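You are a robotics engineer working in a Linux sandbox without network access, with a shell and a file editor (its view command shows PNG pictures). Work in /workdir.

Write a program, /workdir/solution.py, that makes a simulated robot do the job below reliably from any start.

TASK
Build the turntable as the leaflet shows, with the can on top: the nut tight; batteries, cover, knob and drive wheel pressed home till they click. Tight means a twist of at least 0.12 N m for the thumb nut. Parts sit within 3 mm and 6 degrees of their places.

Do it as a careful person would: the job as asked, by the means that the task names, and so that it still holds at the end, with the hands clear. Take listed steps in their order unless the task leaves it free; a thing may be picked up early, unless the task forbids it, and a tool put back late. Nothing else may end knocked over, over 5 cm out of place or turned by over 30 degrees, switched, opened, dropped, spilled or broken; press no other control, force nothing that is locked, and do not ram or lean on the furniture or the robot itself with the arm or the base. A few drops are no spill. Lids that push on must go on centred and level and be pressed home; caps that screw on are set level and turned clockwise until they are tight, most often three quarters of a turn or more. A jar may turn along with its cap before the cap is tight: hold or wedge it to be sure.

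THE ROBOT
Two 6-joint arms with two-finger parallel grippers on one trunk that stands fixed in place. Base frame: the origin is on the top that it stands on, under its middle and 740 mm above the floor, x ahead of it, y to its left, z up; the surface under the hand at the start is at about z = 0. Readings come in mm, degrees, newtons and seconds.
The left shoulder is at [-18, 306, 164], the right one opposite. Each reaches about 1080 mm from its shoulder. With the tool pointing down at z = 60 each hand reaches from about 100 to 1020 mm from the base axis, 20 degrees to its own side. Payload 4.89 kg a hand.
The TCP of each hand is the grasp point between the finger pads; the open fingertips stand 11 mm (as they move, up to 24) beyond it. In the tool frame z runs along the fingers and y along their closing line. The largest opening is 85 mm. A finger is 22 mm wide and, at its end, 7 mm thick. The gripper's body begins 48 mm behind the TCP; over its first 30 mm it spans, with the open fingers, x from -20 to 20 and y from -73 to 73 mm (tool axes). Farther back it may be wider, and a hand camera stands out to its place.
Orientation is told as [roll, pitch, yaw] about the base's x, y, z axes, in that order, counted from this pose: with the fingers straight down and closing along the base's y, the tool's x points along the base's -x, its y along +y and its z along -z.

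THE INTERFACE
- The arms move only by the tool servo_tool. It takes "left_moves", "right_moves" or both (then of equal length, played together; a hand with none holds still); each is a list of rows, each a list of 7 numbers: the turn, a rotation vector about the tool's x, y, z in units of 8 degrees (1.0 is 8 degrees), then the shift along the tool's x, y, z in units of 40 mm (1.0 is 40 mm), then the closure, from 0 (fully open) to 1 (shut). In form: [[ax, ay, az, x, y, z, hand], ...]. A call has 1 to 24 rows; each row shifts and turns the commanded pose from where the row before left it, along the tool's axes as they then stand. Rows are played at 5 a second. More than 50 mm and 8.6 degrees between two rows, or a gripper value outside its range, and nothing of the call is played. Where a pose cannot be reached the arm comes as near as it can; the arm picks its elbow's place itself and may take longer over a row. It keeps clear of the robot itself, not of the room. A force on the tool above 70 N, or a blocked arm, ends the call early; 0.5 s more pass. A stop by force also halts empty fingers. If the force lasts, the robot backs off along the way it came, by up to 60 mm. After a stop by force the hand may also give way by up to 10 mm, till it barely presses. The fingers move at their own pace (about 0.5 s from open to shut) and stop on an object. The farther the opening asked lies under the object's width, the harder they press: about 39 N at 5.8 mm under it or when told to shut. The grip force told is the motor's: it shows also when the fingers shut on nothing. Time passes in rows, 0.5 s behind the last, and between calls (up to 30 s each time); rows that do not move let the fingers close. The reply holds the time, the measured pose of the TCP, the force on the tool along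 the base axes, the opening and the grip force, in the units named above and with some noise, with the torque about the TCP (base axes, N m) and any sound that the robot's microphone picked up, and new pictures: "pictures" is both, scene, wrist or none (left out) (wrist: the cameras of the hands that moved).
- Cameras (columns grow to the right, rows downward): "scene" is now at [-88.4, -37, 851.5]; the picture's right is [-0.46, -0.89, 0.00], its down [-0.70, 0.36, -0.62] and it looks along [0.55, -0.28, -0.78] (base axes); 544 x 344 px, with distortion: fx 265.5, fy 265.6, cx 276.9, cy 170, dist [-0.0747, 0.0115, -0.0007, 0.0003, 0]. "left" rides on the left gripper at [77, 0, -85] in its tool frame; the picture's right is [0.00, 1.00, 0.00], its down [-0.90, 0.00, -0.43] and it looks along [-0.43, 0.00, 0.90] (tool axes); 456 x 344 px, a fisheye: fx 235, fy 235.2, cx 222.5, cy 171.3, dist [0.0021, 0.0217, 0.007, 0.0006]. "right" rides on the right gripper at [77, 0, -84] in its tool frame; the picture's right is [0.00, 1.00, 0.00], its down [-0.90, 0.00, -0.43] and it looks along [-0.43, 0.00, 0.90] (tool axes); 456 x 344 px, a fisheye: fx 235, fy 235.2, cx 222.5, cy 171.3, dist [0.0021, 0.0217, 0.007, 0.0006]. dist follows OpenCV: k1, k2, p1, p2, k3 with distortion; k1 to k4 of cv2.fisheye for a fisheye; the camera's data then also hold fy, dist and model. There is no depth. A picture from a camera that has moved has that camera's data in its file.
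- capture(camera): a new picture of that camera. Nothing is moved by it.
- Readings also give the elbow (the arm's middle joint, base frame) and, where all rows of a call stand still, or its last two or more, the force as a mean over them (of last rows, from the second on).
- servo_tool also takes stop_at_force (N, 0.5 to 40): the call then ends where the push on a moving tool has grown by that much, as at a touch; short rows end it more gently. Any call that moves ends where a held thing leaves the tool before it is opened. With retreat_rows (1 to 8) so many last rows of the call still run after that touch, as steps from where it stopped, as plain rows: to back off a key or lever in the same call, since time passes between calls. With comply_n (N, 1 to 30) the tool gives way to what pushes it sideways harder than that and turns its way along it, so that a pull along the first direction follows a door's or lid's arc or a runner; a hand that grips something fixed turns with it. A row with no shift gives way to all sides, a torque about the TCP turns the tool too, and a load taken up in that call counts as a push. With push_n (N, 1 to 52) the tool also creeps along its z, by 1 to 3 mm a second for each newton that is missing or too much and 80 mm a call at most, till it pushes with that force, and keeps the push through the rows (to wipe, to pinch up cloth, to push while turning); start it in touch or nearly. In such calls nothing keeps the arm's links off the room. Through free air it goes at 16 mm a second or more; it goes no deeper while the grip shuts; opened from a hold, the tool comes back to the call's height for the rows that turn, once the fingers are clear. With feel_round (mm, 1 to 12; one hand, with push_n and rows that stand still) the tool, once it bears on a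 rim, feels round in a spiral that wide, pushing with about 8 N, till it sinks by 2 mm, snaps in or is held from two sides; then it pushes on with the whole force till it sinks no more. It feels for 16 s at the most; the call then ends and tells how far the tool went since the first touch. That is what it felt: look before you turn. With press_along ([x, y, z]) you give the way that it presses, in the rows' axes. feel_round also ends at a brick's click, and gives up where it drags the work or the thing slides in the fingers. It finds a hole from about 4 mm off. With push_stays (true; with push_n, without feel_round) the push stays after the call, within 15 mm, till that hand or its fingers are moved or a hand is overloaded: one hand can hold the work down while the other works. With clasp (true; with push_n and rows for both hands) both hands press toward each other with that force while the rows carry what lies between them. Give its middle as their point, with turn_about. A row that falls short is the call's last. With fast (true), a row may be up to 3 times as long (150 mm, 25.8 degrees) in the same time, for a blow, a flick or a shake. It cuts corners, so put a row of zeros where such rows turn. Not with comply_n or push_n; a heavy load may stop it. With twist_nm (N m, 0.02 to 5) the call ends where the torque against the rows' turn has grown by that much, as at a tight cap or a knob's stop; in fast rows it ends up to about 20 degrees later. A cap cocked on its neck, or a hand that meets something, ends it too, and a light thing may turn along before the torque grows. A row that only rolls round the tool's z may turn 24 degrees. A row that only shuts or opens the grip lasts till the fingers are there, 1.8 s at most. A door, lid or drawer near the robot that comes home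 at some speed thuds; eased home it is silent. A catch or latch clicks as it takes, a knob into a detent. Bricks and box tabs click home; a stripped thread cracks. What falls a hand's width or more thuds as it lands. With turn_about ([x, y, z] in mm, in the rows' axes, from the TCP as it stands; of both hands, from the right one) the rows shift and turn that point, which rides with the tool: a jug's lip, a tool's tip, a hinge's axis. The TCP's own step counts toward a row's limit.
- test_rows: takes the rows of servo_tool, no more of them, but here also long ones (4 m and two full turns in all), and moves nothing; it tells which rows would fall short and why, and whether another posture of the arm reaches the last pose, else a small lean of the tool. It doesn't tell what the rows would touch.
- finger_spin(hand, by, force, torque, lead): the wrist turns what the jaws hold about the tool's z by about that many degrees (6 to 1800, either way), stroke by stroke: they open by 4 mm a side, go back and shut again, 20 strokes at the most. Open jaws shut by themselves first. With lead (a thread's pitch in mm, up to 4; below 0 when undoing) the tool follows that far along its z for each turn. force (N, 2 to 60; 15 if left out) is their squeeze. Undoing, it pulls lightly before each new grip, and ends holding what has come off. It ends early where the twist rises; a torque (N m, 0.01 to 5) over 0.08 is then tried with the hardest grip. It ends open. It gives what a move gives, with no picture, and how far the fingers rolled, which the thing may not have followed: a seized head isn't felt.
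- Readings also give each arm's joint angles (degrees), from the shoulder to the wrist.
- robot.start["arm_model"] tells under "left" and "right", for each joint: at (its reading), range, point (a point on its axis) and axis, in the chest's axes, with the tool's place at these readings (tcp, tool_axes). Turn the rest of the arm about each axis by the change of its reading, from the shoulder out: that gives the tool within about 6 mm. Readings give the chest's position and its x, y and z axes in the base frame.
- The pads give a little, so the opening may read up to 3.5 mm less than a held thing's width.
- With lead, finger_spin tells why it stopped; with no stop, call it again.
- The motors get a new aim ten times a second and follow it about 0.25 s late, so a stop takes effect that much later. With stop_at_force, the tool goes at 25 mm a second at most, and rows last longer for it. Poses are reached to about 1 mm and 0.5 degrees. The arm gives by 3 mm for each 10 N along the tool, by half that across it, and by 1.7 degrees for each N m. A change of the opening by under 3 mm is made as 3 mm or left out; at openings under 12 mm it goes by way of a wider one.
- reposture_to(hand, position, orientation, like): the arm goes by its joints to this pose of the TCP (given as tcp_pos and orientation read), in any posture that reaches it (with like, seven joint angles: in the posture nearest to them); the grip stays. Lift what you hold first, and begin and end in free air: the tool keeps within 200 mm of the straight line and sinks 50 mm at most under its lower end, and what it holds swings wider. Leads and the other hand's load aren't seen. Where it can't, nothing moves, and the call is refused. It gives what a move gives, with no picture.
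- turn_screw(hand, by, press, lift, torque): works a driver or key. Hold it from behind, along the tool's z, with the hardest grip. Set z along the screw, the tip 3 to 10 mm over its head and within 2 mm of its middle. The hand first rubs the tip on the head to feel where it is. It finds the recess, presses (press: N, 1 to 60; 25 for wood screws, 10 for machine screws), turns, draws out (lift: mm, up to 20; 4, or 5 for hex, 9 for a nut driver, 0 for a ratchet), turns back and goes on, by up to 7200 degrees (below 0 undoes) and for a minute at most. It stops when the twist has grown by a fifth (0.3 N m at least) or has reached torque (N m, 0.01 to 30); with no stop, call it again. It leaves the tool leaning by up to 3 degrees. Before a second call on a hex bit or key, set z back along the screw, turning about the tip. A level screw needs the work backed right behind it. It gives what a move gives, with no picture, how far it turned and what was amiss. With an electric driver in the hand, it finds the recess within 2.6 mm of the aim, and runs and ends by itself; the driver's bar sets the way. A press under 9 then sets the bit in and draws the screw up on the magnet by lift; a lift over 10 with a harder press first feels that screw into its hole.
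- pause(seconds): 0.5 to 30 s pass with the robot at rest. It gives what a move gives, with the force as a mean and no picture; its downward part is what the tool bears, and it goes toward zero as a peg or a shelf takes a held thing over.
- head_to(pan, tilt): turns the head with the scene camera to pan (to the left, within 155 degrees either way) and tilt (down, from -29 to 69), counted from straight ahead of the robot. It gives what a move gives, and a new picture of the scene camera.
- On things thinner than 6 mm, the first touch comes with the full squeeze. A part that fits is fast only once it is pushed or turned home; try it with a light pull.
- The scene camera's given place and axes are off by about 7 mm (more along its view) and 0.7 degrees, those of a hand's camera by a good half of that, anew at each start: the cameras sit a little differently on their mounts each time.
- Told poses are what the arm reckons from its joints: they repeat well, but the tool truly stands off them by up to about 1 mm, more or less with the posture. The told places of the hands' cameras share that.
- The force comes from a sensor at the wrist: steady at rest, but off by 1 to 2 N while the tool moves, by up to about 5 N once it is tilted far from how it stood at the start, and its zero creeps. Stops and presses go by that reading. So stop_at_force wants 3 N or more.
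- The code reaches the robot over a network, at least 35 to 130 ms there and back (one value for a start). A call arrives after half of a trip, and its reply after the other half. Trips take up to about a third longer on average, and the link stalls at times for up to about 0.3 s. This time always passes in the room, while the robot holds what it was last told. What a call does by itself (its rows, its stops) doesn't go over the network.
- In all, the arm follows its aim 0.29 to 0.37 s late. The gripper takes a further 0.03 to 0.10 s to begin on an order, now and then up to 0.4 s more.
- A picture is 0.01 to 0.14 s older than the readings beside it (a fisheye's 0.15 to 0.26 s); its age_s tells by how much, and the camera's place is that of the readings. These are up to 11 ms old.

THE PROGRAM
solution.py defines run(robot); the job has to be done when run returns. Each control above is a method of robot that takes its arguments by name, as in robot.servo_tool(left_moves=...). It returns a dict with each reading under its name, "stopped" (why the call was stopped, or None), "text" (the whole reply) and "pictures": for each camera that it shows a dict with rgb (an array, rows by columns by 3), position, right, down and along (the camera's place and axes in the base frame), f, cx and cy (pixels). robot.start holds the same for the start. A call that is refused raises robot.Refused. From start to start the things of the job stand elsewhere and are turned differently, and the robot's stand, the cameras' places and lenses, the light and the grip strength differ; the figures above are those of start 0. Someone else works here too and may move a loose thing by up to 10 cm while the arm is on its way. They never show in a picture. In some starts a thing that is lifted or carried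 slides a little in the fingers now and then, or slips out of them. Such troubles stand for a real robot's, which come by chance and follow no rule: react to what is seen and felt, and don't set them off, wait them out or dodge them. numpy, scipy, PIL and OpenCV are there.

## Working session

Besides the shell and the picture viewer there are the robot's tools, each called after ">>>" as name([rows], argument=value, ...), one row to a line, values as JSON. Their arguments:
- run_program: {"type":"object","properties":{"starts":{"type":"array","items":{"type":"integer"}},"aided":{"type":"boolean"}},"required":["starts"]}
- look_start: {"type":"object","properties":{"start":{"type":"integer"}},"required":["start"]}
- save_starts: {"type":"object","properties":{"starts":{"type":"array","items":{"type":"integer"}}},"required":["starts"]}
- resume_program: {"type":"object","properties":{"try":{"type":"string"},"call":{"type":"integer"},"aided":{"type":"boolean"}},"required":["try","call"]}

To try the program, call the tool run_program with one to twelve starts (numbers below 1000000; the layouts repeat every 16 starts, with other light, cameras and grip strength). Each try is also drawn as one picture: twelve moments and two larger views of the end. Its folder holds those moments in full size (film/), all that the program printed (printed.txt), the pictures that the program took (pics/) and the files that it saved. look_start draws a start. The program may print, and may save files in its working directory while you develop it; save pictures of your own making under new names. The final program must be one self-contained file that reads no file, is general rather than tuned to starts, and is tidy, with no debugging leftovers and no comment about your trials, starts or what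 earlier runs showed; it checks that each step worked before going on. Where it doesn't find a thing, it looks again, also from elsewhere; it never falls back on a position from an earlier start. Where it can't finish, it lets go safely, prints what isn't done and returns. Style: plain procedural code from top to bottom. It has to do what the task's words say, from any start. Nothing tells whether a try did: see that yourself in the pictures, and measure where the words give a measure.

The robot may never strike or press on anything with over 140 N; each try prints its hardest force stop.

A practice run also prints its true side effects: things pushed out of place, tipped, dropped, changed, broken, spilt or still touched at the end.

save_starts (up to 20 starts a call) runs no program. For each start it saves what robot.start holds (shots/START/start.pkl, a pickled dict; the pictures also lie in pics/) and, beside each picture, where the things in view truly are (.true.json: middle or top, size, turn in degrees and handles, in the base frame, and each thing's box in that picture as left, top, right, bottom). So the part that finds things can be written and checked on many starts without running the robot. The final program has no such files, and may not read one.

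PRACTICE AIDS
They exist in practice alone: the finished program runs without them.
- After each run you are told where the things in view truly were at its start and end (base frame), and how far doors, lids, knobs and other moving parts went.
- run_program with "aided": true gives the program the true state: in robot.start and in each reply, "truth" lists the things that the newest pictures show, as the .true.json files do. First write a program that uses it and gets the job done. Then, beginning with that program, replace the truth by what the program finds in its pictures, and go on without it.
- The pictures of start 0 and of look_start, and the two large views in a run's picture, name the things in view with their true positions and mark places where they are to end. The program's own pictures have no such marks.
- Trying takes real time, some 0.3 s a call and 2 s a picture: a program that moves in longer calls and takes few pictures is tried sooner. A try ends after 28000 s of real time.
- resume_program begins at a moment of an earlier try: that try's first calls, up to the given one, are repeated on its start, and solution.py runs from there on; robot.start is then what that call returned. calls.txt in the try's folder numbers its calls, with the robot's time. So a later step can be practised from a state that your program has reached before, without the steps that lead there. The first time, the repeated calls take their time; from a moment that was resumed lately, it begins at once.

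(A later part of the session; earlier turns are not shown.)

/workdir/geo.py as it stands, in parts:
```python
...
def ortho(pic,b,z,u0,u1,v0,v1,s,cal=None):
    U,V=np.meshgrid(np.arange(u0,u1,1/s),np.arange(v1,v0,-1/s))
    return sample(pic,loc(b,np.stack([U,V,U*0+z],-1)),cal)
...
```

View /workdir/v/a.png

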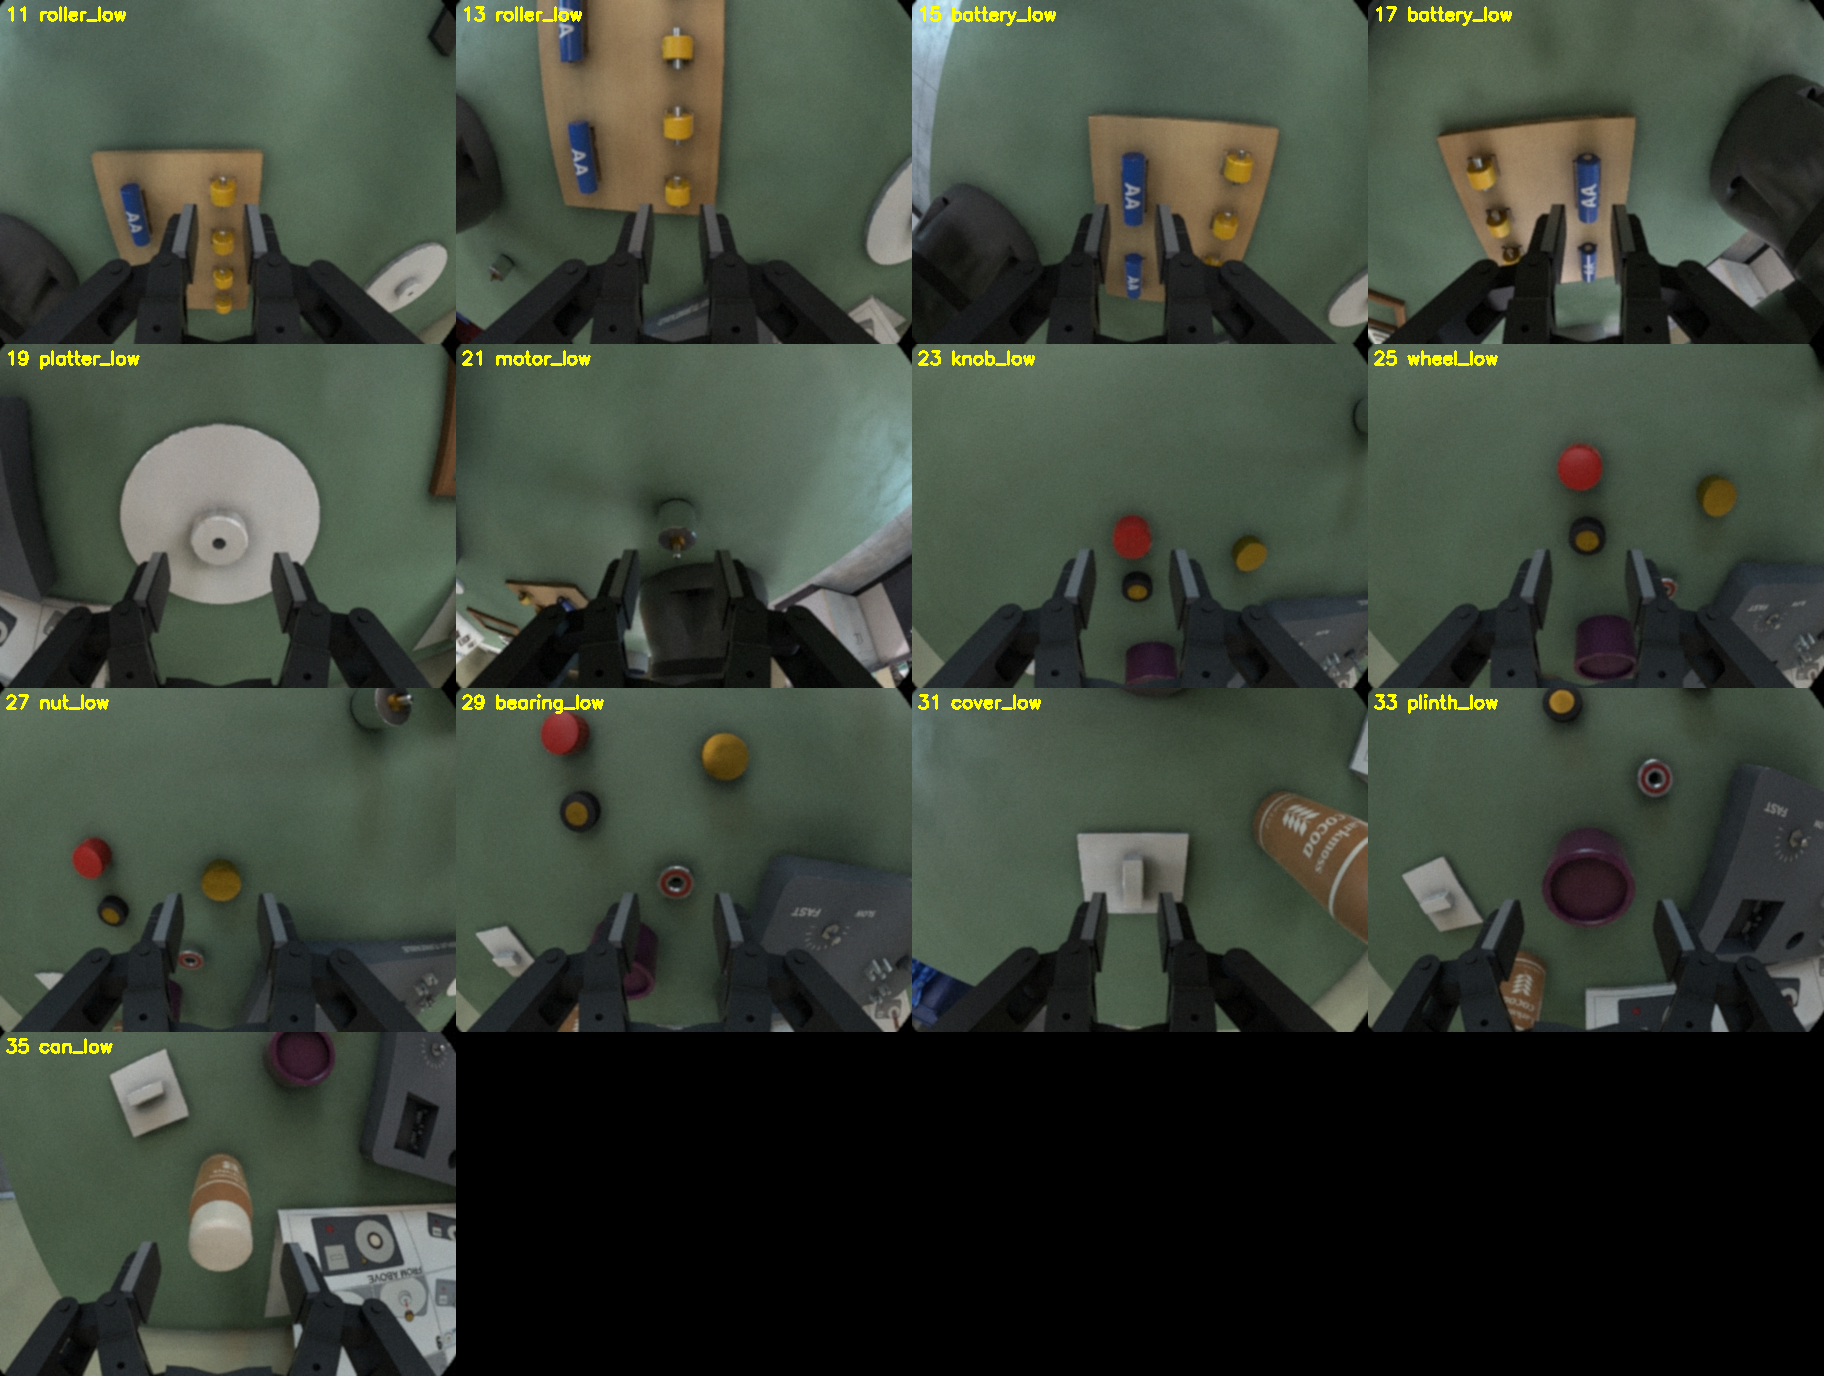

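>>> run_program(starts=[1,2,3,4,5,7,8,9], aided=true)

```text
start 1: the program ran to its end; ended at 113 s after 102 calls; force stops 0; side effects: none; picture: runs/011_start1/film.png
truly, at the start (base frame, mm): turntable base middle [312.0, -486.0, 40.0], turned -85.0 degrees; motor middle [328.0, -676.0, 21.0], turned -168.0 degrees; roller middle [195.0, -144.0, 16.0], turned -84.0 degrees; roller middle [199.0, -188.0, 16.0], turned -84.0 degrees; roller middle [204.0, -232.0, 16.0], turned -84.0 degrees; roller middle [209.0, -276.0, 16.0], turned -84.0 degrees; ball bearing middle [177.0, -672.0, 5.0], turned -173.0 degrees; platter middle [501.0, -232.0, 11.0], turned 153.0 degrees; plinth middle [368.0, -753.0, 20.0], turned 178.0 degrees; display can middle [406.0, -865.0, 64.0], turned -88.0 degrees; battery middle [133.0, -173.0, 15.0], turned -84.0 degrees; battery middle [143.0, -261.0, 15.0], turned -84.0 degrees; battery cover middle [307.0, -847.0, 8.0], turned -92.0 degrees; speed knob middle [202.0, -749.0, 9.0], turned 161.0 degrees; drive wheel middle [148.0, -749.0, 6.0], turned 163.0 degrees; thumb nut middle [252.0, -702.0, 6.0], turned -146.0 degrees
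truly, at the end (base frame, mm): turntable base middle [312.0, -486.0, 40.0], turned -85.0 degrees; motor middle [328.0, -676.0, 21.0], turned -168.0 degrees; roller middle [195.0, -144.0, 16.0], turned -84.0 degrees; roller middle [199.0, -188.0, 16.0], turned -84.0 degrees; roller middle [204.0, -232.0, 16.0], turned -84.0 degrees; roller middle [209.0, -276.0, 16.0], turned -84.0 degrees; ball bearing middle [177.0, -672.0, 5.0], turned -173.0 degrees; platter middle [501.0, -232.0, 11.0], turned 153.0 degrees; plinth middle [368.0, -753.0, 20.0], turned 178.0 degrees; display can middle [406.0, -865.0, 64.0], turned -88.0 degrees; battery middle [133.0, -173.0, 15.0], turned -84.0 degrees; battery middle [143.0, -261.0, 15.0], turned -84.0 degrees; battery cover middle [307.0, -847.0, 8.0], turned -92.0 degrees; speed knob middle [202.0, -749.0, 9.0], turned 161.0 degrees; drive wheel middle [148.0, -749.0, 6.0], turned 163.0 degrees; thumb nut middle [252.0, -702.0, 6.0], turned -146.0 degrees
roller 307 [-84.   0.   0.] tests 1
roller 207 [-84.  -5.  -5.] tests 1
battery 258 [-84.   0.   0.] tests 1
battery 179 [-84. -10. -10.] tests 1
platter 479 [0. 0. 0.] tests 1
motor 371 [-0.  0.  0.] tests 1
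knob 358 [0. 0. 0.] tests 1
wheel 340 [0. 0. 0.] tests 1
nut 341 [0. 0. 0.] tests 1
bearing 278 [0. 0. 0.] tests 1
cover 493 [-92.   0.   0.] tests 1
plinth 454 [-0.  0.  0.] tests 1
can 564 [0. 0. 0.] tests 1
err mean [ 0.03  0.08 -0.18  0.02 -0.    0.01] std [0.48 0.26 0.51 0.09 0.1  0.12] max [1.31 0.5  0.9  0.22 0.2  0.28]
leaflet None

start 2: the program ran to its end; ended at 124 s after 102 calls; force stops 0; side effects: none; picture: runs/011_start2/film.png
truly, at the start (base frame, mm): turntable base middle [332.0, -526.0, 40.0], turned -86.0 degrees; motor middle [188.0, -589.0, 21.0], turned 175.0 degrees; roller middle [307.0, -204.0, 16.0], turned -97.0 degrees; roller middle [302.0, -248.0, 16.0], turned -97.0 degrees; roller middle [296.0, -291.0, 16.0], turned -97.0 degrees; roller middle [291.0, -335.0, 16.0], turned -97.0 degrees; ball bearing middle [326.0, -700.0, 5.0], turned -166.0 degrees; platter middle [464.0, -202.0, 11.0], turned -156.0 degrees; plinth middle [421.0, -716.0, 20.0], turned 178.0 degrees; display can middle [434.0, -794.0, 64.0], turned -92.0 degrees; battery middle [241.0, -218.0, 15.0], turned -97.0 degrees; battery middle [230.0, -306.0, 15.0], turned -97.0 degrees; battery cover middle [320.0, -859.0, 8.0], turned -120.0 degrees; speed knob middle [339.0, -746.0, 9.0], turned -172.0 degrees; drive wheel middle [230.0, -782.0, 6.0], turned -156.0 degrees; thumb nut middle [198.0, -655.0, 6.0], turned 152.0 degrees
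truly, at the end (base frame, mm): turntable base middle [332.0, -526.0, 40.0], turned -86.0 degrees; motor middle [188.0, -589.0, 21.0], turned 175.0 degrees; roller middle [307.0, -204.0, 16.0], turned -97.0 degrees; roller middle [302.0, -248.0, 16.0], turned -97.0 degrees; roller middle [296.0, -291.0, 16.0], turned -97.0 degrees; roller middle [291.0, -335.0, 16.0], turned -97.0 degrees; ball bearing middle [326.0, -700.0, 5.0], turned -166.0 degrees; platter middle [464.0, -202.0, 11.0], turned -156.0 degrees; plinth middle [421.0, -716.0, 20.0], turned 178.0 degrees; display can middle [434.0, -794.0, 64.0], turned -92.0 degrees; battery middle [241.0, -218.0, 15.0], turned -97.0 degrees; battery middle [230.0, -306.0, 15.0], turned -97.0 degrees; battery cover middle [320.0, -859.0, 8.0], turned -120.0 degrees; speed knob middle [339.0, -746.0, 9.0], turned -172.0 degrees; drive wheel middle [230.0, -782.0, 6.0], turned -156.0 degrees; thumb nut middle [198.0, -655.0, 6.0], turned 152.0 degrees
roller 328 [83.  0.  0.] tests 1
roller 246 [83.  0.  0.] tests 1
battery 271 [83.  0.  0.] tests 1
battery 205 [83.  0. 10.] tests 1
platter 459 [0. 0. 0.] tests 1
motor 212 [-30.   5.   0.] tests 1
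knob 429 [-15.   0.   0.] tests 1
wheel 400 [0. 0. 0.] tests 1
nut 273 [0. 0. 0.] tests 1
bearing 386 [-60.   0.   0.] tests 1
cover 510 [60.  0.  0.] tests 1
plinth 467 [-30.   0.   0.] tests 1
can 529 [0. 0. 0.] tests 1
err mean [-0.18  0.34 -0.22  0.03  0.07  0.  ] std [0.33 0.42 0.38 0.16 0.15 0.11] max [0.8 1.2 1.1 0.4 0.4 0.2]
leaflet None

start 3: the program ran to its end; ended at 113 s after 102 calls; force stops 0; side effects: none; picture: runs/011_start3/film.png
truly, at the start (base frame, mm): turntable base middle [340.0, -469.0, 40.0], turned -75.0 degrees; motor middle [201.0, -580.0, 21.0], turned -179.0 degrees; roller middle [322.0, -131.0, 16.0], turned -91.0 degrees; roller middle [321.0, -175.0, 16.0], turned -91.0 degrees; roller middle [320.0, -219.0, 16.0], turned -91.0 degrees; roller middle [319.0, -263.0, 16.0], turned -91.0 degrees; ball bearing middle [199.0, -701.0, 5.0], turned -172.0 degrees; platter middle [578.0, -232.0, 11.0], turned -174.0 degrees; plinth middle [478.0, -702.0, 20.0], turned 178.0 degrees; display can middle [465.0, -785.0, 64.0], turned -68.0 degrees; battery middle [257.0, -151.0, 15.0], turned -91.0 degrees; battery middle [256.0, -239.0, 15.0], turned -91.0 degrees; battery cover middle [372.0, -822.0, 8.0], turned -76.0 degrees; speed knob middle [288.0, -762.0, 9.0], turned -157.0 degrees; drive wheel middle [214.0, -746.0, 6.0], turned -170.0 degrees; thumb nut middle [408.0, -691.0, 6.0], turned -147.0 degrees
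truly, at the end (base frame, mm): turntable base middle [340.0, -469.0, 40.0], turned -75.0 degrees; motor middle [201.0, -580.0, 21.0], turned -179.0 degrees; roller middle [322.0, -131.0, 16.0], turned -91.0 degrees; roller middle [321.0, -175.0, 16.0], turned -91.0 degrees; roller middle [320.0, -219.0, 16.0], turned -91.0 degrees; roller middle [319.0, -263.0, 16.0], turned -91.0 degrees; ball bearing middle [199.0, -701.0, 5.0], turned -172.0 degrees; platter middle [578.0, -232.0, 11.0], turned -174.0 degrees; plinth middle [478.0, -702.0, 20.0], turned 178.0 degrees; display can middle [465.0, -785.0, 64.0], turned -68.0 degrees; battery middle [257.0, -151.0, 15.0], turned -91.0 degrees; battery middle [256.0, -239.0, 15.0], turned -91.0 degrees; battery cover middle [372.0, -822.0, 8.0], turned -76.0 degrees; speed knob middle [288.0, -762.0, 9.0], turned -157.0 degrees; drive wheel middle [214.0, -746.0, 6.0], turned -170.0 degrees; thumb nut middle [408.0, -691.0, 6.0], turned -147.0 degrees
roller 390 [89.  0.  0.] tests 1
roller 303 [89.  0.  0.] tests 1
battery 333 [89.  0.  0.] tests 1
battery 267 [89.  0.  0.] tests 1
platter 551 [-0.  0.  0.] tests 1
motor 213 [-30.   5.   0.] tests 1
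knob 411 [0. 0. 0.] tests 1
wheel 361 [-15.   0.   0.] tests 1
nut 441 [0. 0. 0.] tests 1
bearing 314 [-15.   0.   0.] tests 1
cover 509 [-76.   0.   0.] tests 1
plinth 504 [30.  0.  0.] tests 1
can 545 [-0.  0.  0.] tests 1
err mean [ 0.13 -0.17 -0.24 -0.03  0.    0.04] std [0.36 0.25 0.47 0.13 0.14 0.12] max [0.9 0.7 1.4 0.3 0.3 0.2]
leaflet [ 543.96605183 -560.75704914  -80.        ]

start 4: the program ran to its end; ended at 110 s after 102 calls; force stops 0; side effects: none; picture: runs/011_start4/film.png
truly, at the start (base frame, mm): turntable base middle [326.0, -529.0, 40.0], turned -105.0 degrees; motor middle [77.0, -654.0, 21.0], turned -178.0 degrees; roller middle [214.0, -149.0, 16.0], turned -59.0 degrees; roller middle [236.0, -187.0, 16.0], turned -59.0 degrees; roller middle [259.0, -225.0, 16.0], turned -59.0 degrees; roller middle [282.0, -262.0, 16.0], turned -59.0 degrees; ball bearing middle [122.0, -847.0, 5.0], turned 175.0 degrees; platter middle [456.0, -249.0, 11.0], turned 169.0 degrees; plinth middle [359.0, -745.0, 20.0], turned 137.0 degrees; display can middle [388.0, -838.0, 64.0], turned -76.0 degrees; battery middle [170.0, -201.0, 15.0], turned -59.0 degrees; battery middle [216.0, -277.0, 15.0], turned -59.0 degrees; battery cover middle [269.0, -887.0, 8.0], turned -78.0 degrees; speed knob middle [113.0, -729.0, 9.0], turned -180.0 degrees; drive wheel middle [289.0, -730.0, 6.0], turned -176.0 degrees; thumb nut middle [192.0, -736.0, 6.0], turned -175.0 degrees
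truly, at the end (base frame, mm): turntable base middle [326.0, -529.0, 40.0], turned -105.0 degrees; motor middle [77.0, -654.0, 21.0], turned -178.0 degrees; roller middle [214.0, -149.0, 16.0], turned -59.0 degrees; roller middle [236.0, -187.0, 16.0], turned -59.0 degrees; roller middle [259.0, -225.0, 16.0], turned -59.0 degrees; roller middle [282.0, -262.0, 16.0], turned -59.0 degrees; ball bearing middle [122.0, -847.0, 5.0], turned 175.0 degrees; platter middle [456.0, -249.0, 11.0], turned 169.0 degrees; plinth middle [359.0, -745.0, 20.0], turned 137.0 degrees; display can middle [388.0, -838.0, 64.0], turned -76.0 degrees; battery middle [170.0, -201.0, 15.0], turned -59.0 degrees; battery middle [216.0, -277.0, 15.0], turned -59.0 degrees; battery cover middle [269.0, -887.0, 8.0], turned -78.0 degrees; speed knob middle [113.0, -729.0, 9.0], turned -180.0 degrees; drive wheel middle [289.0, -730.0, 6.0], turned -176.0 degrees; thumb nut middle [192.0, -736.0, 6.0], turned -175.0 degrees
roller 312 [-59.   0.   0.] tests 1
roller 273 [-59.   0.   0.] tests 1
battery 245 [-59.  -5.   0.] tests 1
battery 212 [-59.   0. -10.] tests 1
platter 431 [-0.  0.  0.] tests 1
motor 235 [ 0. -5.  0.] tests 1
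knob 313 [0. 0. 0.] tests 1
wheel 385 [0. 0. 0.] tests 1
nut 342 [0. 0. 0.] tests 1
bearing 431 [0. 0. 0.] tests 1
cover 512 [-78.   0.   0.] tests 1
plinth 442 [-15.   0.   0.] tests 1
can 531 [0. 0. 0.] tests 1
err mean [-0.54  0.24  0.11  0.07  0.01 -0.01] std [0.42 0.26 0.32 0.19 0.13 0.1 ] max [1.18 0.9  0.7  0.4  0.3  0.2 ]
leaflet [ 481.5 -635.   -90. ]

start 5: the program ran to its end; ended at 109 s after 102 calls; force stops 0; side effects: none; picture: runs/011_start5/film.png
truly, at the start (base frame, mm): turntable base middle [298.0, -490.0, 40.0], turned -101.0 degrees; motor middle [145.0, -630.0, 21.0], turned -149.0 degrees; roller middle [308.0, -160.0, 16.0], turned -112.0 degrees; roller middle [291.0, -201.0, 16.0], turned -112.0 degrees; roller middle [275.0, -242.0, 16.0], turned -112.0 degrees; roller middle [258.0, -283.0, 16.0], turned -112.0 degrees; ball bearing middle [315.0, -689.0, 5.0], turned -151.0 degrees; platter middle [463.0, -211.0, 11.0], turned -148.0 degrees; plinth middle [389.0, -720.0, 20.0], turned 154.0 degrees; display can middle [519.0, -812.0, 64.0], turned -101.0 degrees; battery middle [240.0, -157.0, 15.0], turned -112.0 degrees; battery middle [207.0, -238.0, 15.0], turned -112.0 degrees; battery cover middle [319.0, -848.0, 8.0], turned -113.0 degrees; speed knob middle [292.0, -757.0, 9.0], turned 176.0 degrees; drive wheel middle [200.0, -756.0, 6.0], turned 163.0 degrees; thumb nut middle [215.0, -694.0, 6.0], turned 154.0 degrees
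truly, at the end (base frame, mm): turntable base middle [298.0, -490.0, 40.0], turned -101.0 degrees; motor middle [145.0, -630.0, 21.0], turned -149.0 degrees; roller middle [308.0, -160.0, 16.0], turned -112.0 degrees; roller middle [291.0, -201.0, 16.0], turned -112.0 degrees; roller middle [275.0, -242.0, 16.0], turned -112.0 degrees; roller middle [258.0, -283.0, 16.0], turned -112.0 degrees; ball bearing middle [315.0, -689.0, 5.0], turned -151.0 degrees; platter middle [463.0, -211.0, 11.0], turned -148.0 degrees; plinth middle [389.0, -720.0, 20.0], turned 154.0 degrees; display can middle [519.0, -812.0, 64.0], turned -101.0 degrees; battery middle [240.0, -157.0, 15.0], turned -112.0 degrees; battery middle [207.0, -238.0, 15.0], turned -112.0 degrees; battery cover middle [319.0, -848.0, 8.0], turned -113.0 degrees; speed knob middle [292.0, -757.0, 9.0], turned 176.0 degrees; drive wheel middle [200.0, -756.0, 6.0], turned 163.0 degrees; thumb nut middle [215.0, -694.0, 6.0], turned 154.0 degrees
roller 359 [68.  0.  0.] tests 1
roller 241 [68.  0.  5.] tests 1
battery 319 [68.  0.  0.] tests 1
battery 234 [68.  0.  5.] tests 1
platter 454 [0. 0. 0.] tests 1
motor 227 [-15.   5.   0.] tests 1
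knob 409 [0. 0. 0.] tests 1
wheel 364 [0. 0. 0.] tests 1
nut 315 [0. 0. 0.] tests 1
bearing 371 [0. 0. 0.] tests 1
cover 500 [67.  0.  0.] tests 1
plinth 445 [0. 0. 0.] tests 1
can 604 [-0.  0.  0.] tests 1
err mean [-0.05 -0.   -0.31 -0.02  0.03  0.03] std [0.31 0.32 0.25 0.17 0.1  0.15] max [0.8 0.5 0.8 0.3 0.2 0.3]
leaflet None

start 7: the program ran to its end; ended at 109 s after 102 calls; force stops 0; side effects: none; picture: runs/011_start7/film.png
truly, at the start (base frame, mm): turntable base middle [309.0, -487.0, 40.0], turned -105.0 degrees; motor middle [252.0, -698.0, 21.0], turned -172.0 degrees; roller middle [218.0, -136.0, 16.0], turned -77.0 degrees; roller middle [229.0, -179.0, 16.0], turned -77.0 degrees; roller middle [239.0, -222.0, 16.0], turned -77.0 degrees; roller middle [249.0, -265.0, 16.0], turned -77.0 degrees; ball bearing middle [166.0, -791.0, 5.0], turned 168.0 degrees; platter middle [377.0, -193.0, 11.0], turned 178.0 degrees; plinth middle [372.0, -737.0, 20.0], turned -164.0 degrees; display can middle [459.0, -790.0, 64.0], turned -129.0 degrees; battery middle [161.0, -172.0, 15.0], turned -77.0 degrees; battery middle [181.0, -258.0, 15.0], turned -77.0 degrees; battery cover middle [323.0, -869.0, 8.0], turned -108.0 degrees; speed knob middle [340.0, -676.0, 9.0], turned -179.0 degrees; drive wheel middle [181.0, -735.0, 6.0], turned -155.0 degrees; thumb nut middle [201.0, -688.0, 6.0], turned 169.0 degrees
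truly, at the end (base frame, mm): turntable base middle [309.0, -487.0, 40.0], turned -105.0 degrees; motor middle [252.0, -698.0, 21.0], turned -172.0 degrees; roller middle [218.0, -136.0, 16.0], turned -77.0 degrees; roller middle [229.0, -179.0, 16.0], turned -77.0 degrees; roller middle [239.0, -222.0, 16.0], turned -77.0 degrees; roller middle [249.0, -265.0, 16.0], turned -77.0 degrees; platter middle [377.0, -193.0, 11.0], turned 178.0 degrees; plinth middle [372.0, -737.0, 20.0], turned -164.0 degrees; display can middle [459.0, -790.0, 64.0], turned -129.0 degrees; battery middle [161.0, -172.0, 15.0], turned -77.0 degrees; battery middle [181.0, -258.0, 15.0], turned -77.0 degrees; battery cover middle [323.0, -869.0, 8.0], turned -108.0 degrees; speed knob middle [340.0, -676.0, 9.0], turned -179.0 degrees; thumb nut middle [201.0, -688.0, 6.0], turned 169.0 degrees; turntable leaflet middle [624.0, -536.0, 133.0], turned -90.0 degrees; trivet leaflet middle [566.0, 315.0, 133.0], turned -89.0 degrees
roller 325 [-77.   0.   0.] tests 1
roller 244 [-77.  -5.   0.] tests 1
battery 268 [-77.   0.   0.] tests 1
battery 202 [-77.   0. -10.] tests 1
platter 390 [-0.  0.  0.] tests 1
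motor 338 [0. 0. 0.] tests 1
knob 379 [45.  0.  0.] tests 1
wheel 338 [0. 0. 0.] tests 1
nut 303 [0. 0. 0.] tests 1
bearing 386 [0. 0. 0.] tests 1
cover 520 [72.  0.  0.] tests 1
plinth 445 [0. 0. 0.] tests 1
can 544 [-0.  0.  0.] tests 1
err mean [-0.18 -0.25 -0.43  0.03  0.01  0.03] std [0.43 0.3  0.29 0.09 0.13 0.14] max [1.1 0.7 1.  0.2 0.3 0.3]
leaflet [ 527.5 -536.   -90. ]

start 8: the program ran to its end; ended at 117 s after 102 calls; force stops 0; side effects: none; picture: runs/011_start8/film.png
truly, at the start (base frame, mm): turntable base middle [364.0, -474.0, 40.0], turned -99.0 degrees; motor middle [179.0, -626.0, 21.0], turned -179.0 degrees; roller middle [281.0, -135.0, 16.0], turned -105.0 degrees; roller middle [269.0, -178.0, 16.0], turned -105.0 degrees; roller middle [257.0, -220.0, 16.0], turned -105.0 degrees; roller middle [246.0, -262.0, 16.0], turned -105.0 degrees; ball bearing middle [129.0, -668.0, 5.0], turned 167.0 degrees; platter middle [466.0, -184.0, 11.0], turned 160.0 degrees; plinth middle [419.0, -683.0, 20.0], turned 162.0 degrees; display can middle [524.0, -785.0, 64.0], turned -123.0 degrees; battery middle [213.0, -139.0, 15.0], turned -105.0 degrees; battery middle [190.0, -224.0, 15.0], turned -105.0 degrees; battery cover middle [399.0, -840.0, 8.0], turned -68.0 degrees; speed knob middle [336.0, -759.0, 9.0], turned -170.0 degrees; drive wheel middle [215.0, -764.0, 6.0], turned -155.0 degrees; thumb nut middle [301.0, -680.0, 6.0], turned 158.0 degrees
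truly, at the end (base frame, mm): turntable base middle [364.0, -474.0, 40.0], turned -99.0 degrees; motor middle [179.0, -626.0, 21.0], turned -179.0 degrees; roller middle [281.0, -135.0, 16.0], turned -105.0 degrees; roller middle [269.0, -178.0, 16.0], turned -105.0 degrees; roller middle [257.0, -220.0, 16.0], turned -105.0 degrees; roller middle [246.0, -262.0, 16.0], turned -105.0 degrees; ball bearing middle [129.0, -668.0, 5.0], turned 167.0 degrees; platter middle [466.0, -184.0, 11.0], turned 160.0 degrees; plinth middle [419.0, -683.0, 20.0], turned 162.0 degrees; display can middle [524.0, -785.0, 64.0], turned -123.0 degrees; battery middle [213.0, -139.0, 15.0], turned -105.0 degrees; battery middle [190.0, -224.0, 15.0], turned -105.0 degrees; battery cover middle [399.0, -840.0, 8.0], turned -68.0 degrees; speed knob middle [336.0, -759.0, 9.0], turned -170.0 degrees; thumb nut middle [301.0, -680.0, 6.0], turned 158.0 degrees; turntable leaflet middle [601.0, -520.0, 133.0], turned -86.0 degrees
roller 361 [75.  0.  0.] tests 1
roller 244 [75.  0.  5.] tests 1
battery 320 [75.  0.  0.] tests 1
battery 235 [75.  0.  5.] tests 1
platter 470 [0. 0. 0.] tests 1
motor 238 [0. 0. 0.] tests 1
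knob 437 [0. 0. 0.] tests 1
wheel 377 [0. 0. 0.] tests 1
nut 355 [0. 0. 0.] tests 1
bearing 257 [0. 0. 0.] tests 1
cover 540 [-68.   0.   0.] tests 1
plinth 445 [0. 0. 0.] tests 1
can 590 [0. 0. 0.] tests 1
err mean [ 0.13  0.06 -0.2   0.02  0.02  0.  ] std [0.37 0.3  0.38 0.16 0.14 0.09] max [0.9  0.65 0.9  0.3  0.2  0.2 ]
leaflet [ 504.73506915 -526.73149972  -86.        ]

start 9: the program ran to its end; ended at 113 s after 102 calls; force stops 0; side effects: none; picture: runs/011_start9/film.png
truly, at the start (base frame, mm): turntable base middle [329.0, -482.0, 40.0], turned -106.0 degrees; motor middle [150.0, -647.0, 21.0], turned -160.0 degrees; roller middle [261.0, -146.0, 16.0], turned -99.0 degrees; roller middle [255.0, -190.0, 16.0], turned -99.0 degrees; roller middle [248.0, -233.0, 16.0], turned -99.0 degrees; roller middle [241.0, -277.0, 16.0], turned -99.0 degrees; ball bearing middle [209.0, -736.0, 5.0], turned 150.0 degrees; platter middle [381.0, -153.0, 11.0], turned -175.0 degrees; plinth middle [407.0, -697.0, 20.0], turned 171.0 degrees; display can middle [457.0, -769.0, 64.0], turned -83.0 degrees; battery middle [195.0, -158.0, 15.0], turned -99.0 degrees; battery middle [181.0, -245.0, 15.0], turned -99.0 degrees; battery cover middle [323.0, -859.0, 8.0], turned -88.0 degrees; speed knob middle [260.0, -753.0, 9.0], turned 179.0 degrees; drive wheel middle [332.0, -790.0, 6.0], turned 161.0 degrees; thumb nut middle [241.0, -682.0, 6.0], turned -176.0 degrees
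truly, at the end (base frame, mm): turntable base middle [329.0, -482.0, 40.0], turned -106.0 degrees; motor middle [150.0, -647.0, 21.0], turned -160.0 degrees; roller middle [261.0, -146.0, 16.0], turned -99.0 degrees; roller middle [255.0, -190.0, 16.0], turned -99.0 degrees; roller middle [248.0, -233.0, 16.0], turned -99.0 degrees; roller middle [241.0, -277.0, 16.0], turned -99.0 degrees; ball bearing middle [209.0, -736.0, 5.0], turned 150.0 degrees; platter middle [381.0, -153.0, 11.0], turned -175.0 degrees; plinth middle [407.0, -697.0, 20.0], turned 171.0 degrees; display can middle [457.0, -769.0, 64.0], turned -83.0 degrees; battery middle [195.0, -158.0, 15.0], turned -99.0 degrees; battery middle [181.0, -245.0, 15.0], turned -99.0 degrees; battery cover middle [323.0, -859.0, 8.0], turned -88.0 degrees; speed knob middle [260.0, -753.0, 9.0], turned 179.0 degrees; drive wheel middle [332.0, -790.0, 6.0], turned 161.0 degrees; thumb nut middle [241.0, -682.0, 6.0], turned -176.0 degrees
roller 340 [81.  0.  0.] tests 1
roller 231 [81.  0.  5.] tests 1
battery 295 [81.  0.  0.] tests 1
battery 213 [81.  5.  5.] tests 1
platter 417 [0. 0. 0.] tests 1
motor 244 [0. 0. 0.] tests 1
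knob 388 [0. 0. 0.] tests 1
wheel 459 [45.  0.  0.] tests 1
nut 318 [0. 0. 0.] tests 1
bearing 349 [0. 0. 0.] tests 1
cover 512 [-88.   0.   0.] tests 1
plinth 444 [-0.  0.  0.] tests 1
can 529 [0. 0. 0.] tests 1
err mean [-0.28  0.17 -0.15  0.03  0.03  0.01] std [0.32 0.3  0.48 0.16 0.11 0.12] max [0.82 0.7  1.   0.3  0.22 0.27]
leaflet None
```

```bash
cd /workdir && cat > data.py <<'E'
import pickle,glob,numpy as np
RUNS={int(p.split('start')[-1].split('/')[0]):p for p in sorted(glob.glob('/workdir/runs/01[01]_start*/shots.pkl'))}
def load(s): return pickle.load(open(RUNS[s],'rb'))
E
python - <<'E'
from data import *
import cv2
ims=[]
for s in sorted(RUNS):
    d=load(s)
    im=np.ascontiguousarray(d[1]['pic']['rgb'][:,:,::-1]); cv2.putText(im,str(s),(5,20),0,0.6,(0,255,255),2); ims.append(im)
    print(s,[round(d[1]['pic'][k],1) for k in('f','cx','cy')],np.median(d[0]['pic']['rgb'][70:190,100:300].reshape(-1,3),0),np.median(d[23]['pic']['rgb'][30:150,100:300].reshape(-1,3),0))
ims+= [ims[0]*0]*2
cv2.imwrite('v/a.png',np.vstack([np.hstack(ims[i:i+4]) for i in range(0,12,4)]))
E
```

```text
1 [235.0, 222.5, 171.3] [ 89. 103.  81.] [59. 71. 55.]
2 [235.0, 222.5, 171.3] [79. 89. 69.] [67. 76. 59.]
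3 [235.0, 222.5, 171.3] [ 96. 113.  93.] [ 94. 111.  92.]
4 [235.0, 222.5, 171.3] [111. 120.  91.] [120. 129.  99.]
5 [235.0, 222.5, 171.3] [103. 125. 104.] [ 85. 103.  85.]
6 [235.0, 222.5, 171.3] [124. 150. 125.] [134. 159. 137.]
7 [235.0, 222.5, 171.3] [108. 123. 102.] [101. 116.  96.]
8 [235.0, 222.5, 171.3] [ 79. 100.  81.] [66. 85. 69.]
9 [235.0, 222.5, 171.3] [86. 99. 81.] [77. 91. 74.]
14 [235.0, 222.5, 171.3] [ 91. 109.  90.] [79. 95. 79.]
```

View /workdir/v/a.png

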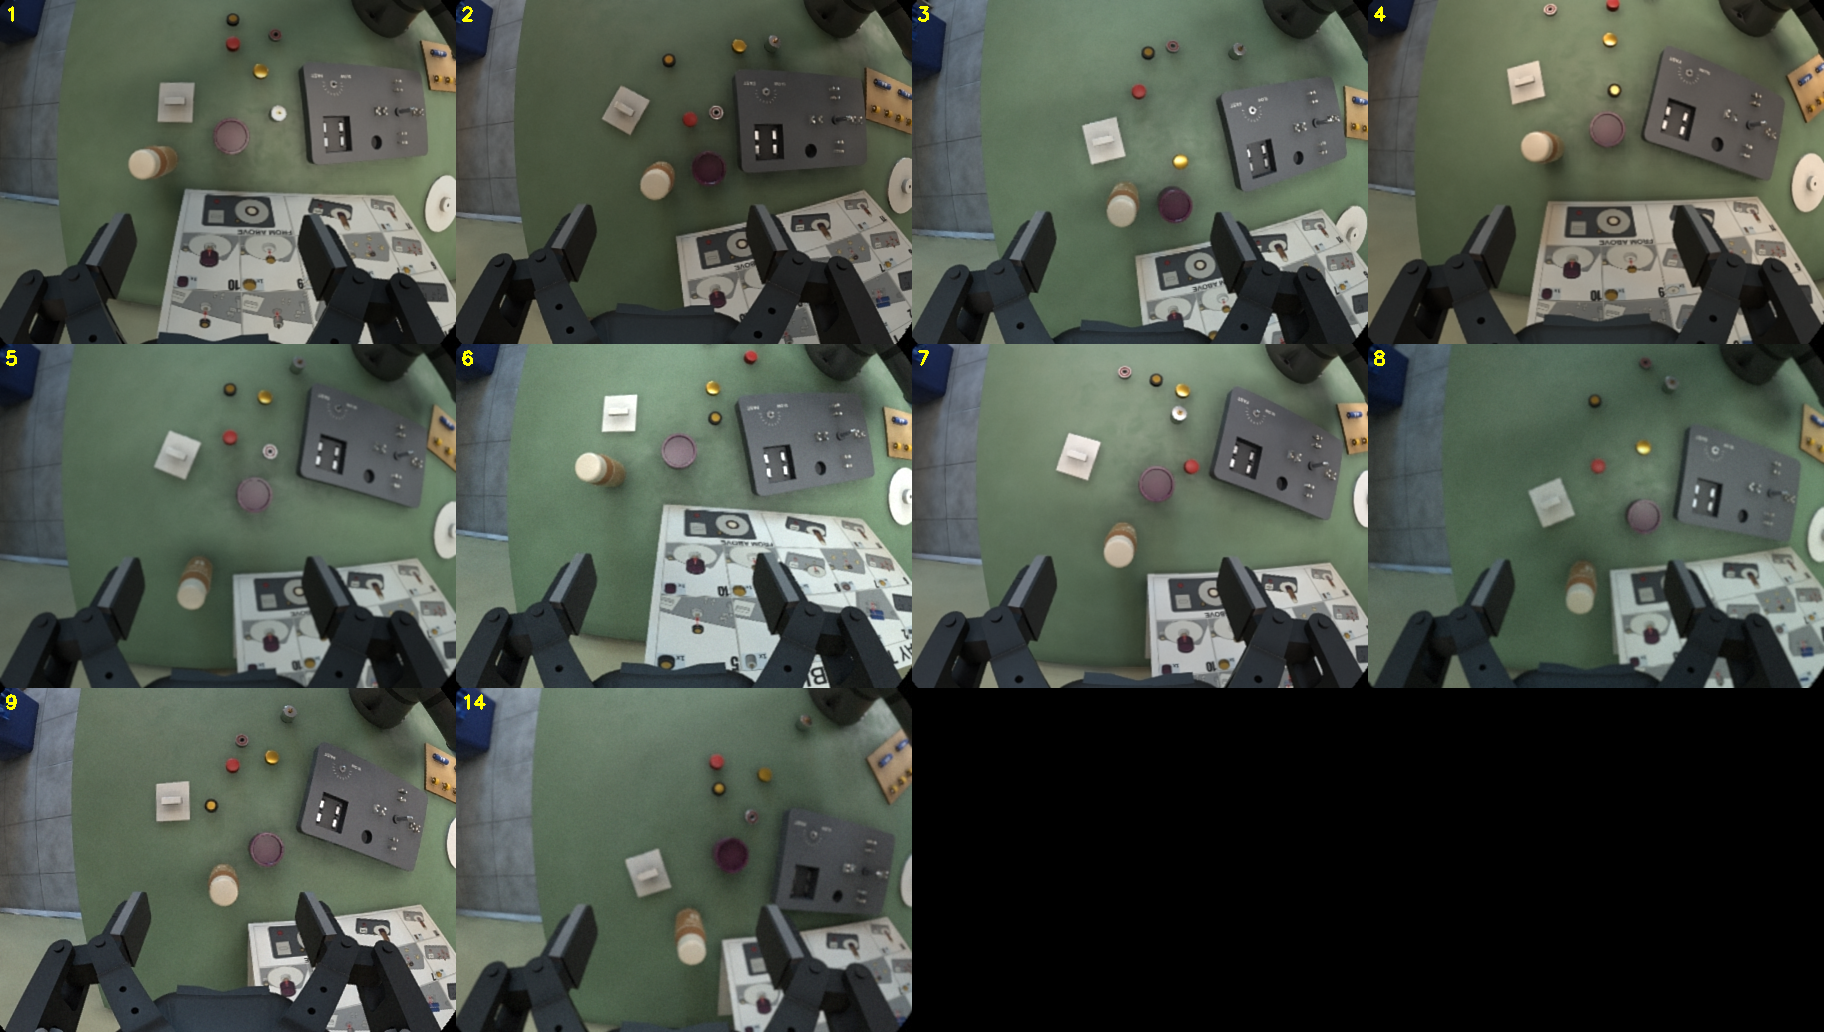

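```bash
cd /workdir && cat > t1.py <<'E'
from data import *
from geo import *
TN={'speed knob':('knob',17),'drive wheel':('wheel',11),'thumb nut':('nut',12.5),'ball bearing':('bearing',10),'motor':('motor',29),'plinth':('plinth',40),'display can':('can',128),'battery cover':('cover',4)}
rows=[]
for s in sorted(RUNS):
    d=load(s); T={}
    for sh in d[:5]:
        for t in sh['truth']: T[t['name']]=t
    row=[]
    for n,(nn,h) in list(TN.items())[:6]:
        for k in (0,1,2):
            pic=dict(d[k]['pic']); rgb=pic['rgb'].astype(np.float32)
            px=rgb.reshape(-1,3); g=px[(px[:,1]>1.05*px[:,0])&(px[:,1]>1.08*px[:,2])&(px[:,1]>40)]
            pic['rgb']=np.clip(rgb/np.median(g,0)*[85,100,83],0,255).astype(np.uint8)
            R=32 
            row.append(ortho(pic,[*T[n]['centre'][:2],0],h,-R,R,-R,R,1.5)[:,:,::-1])
    rows.append(np.hstack(row))
cv2.imwrite('v/a.png',np.vstack(rows))
E
python t1.py
```

```text
(no output)
```

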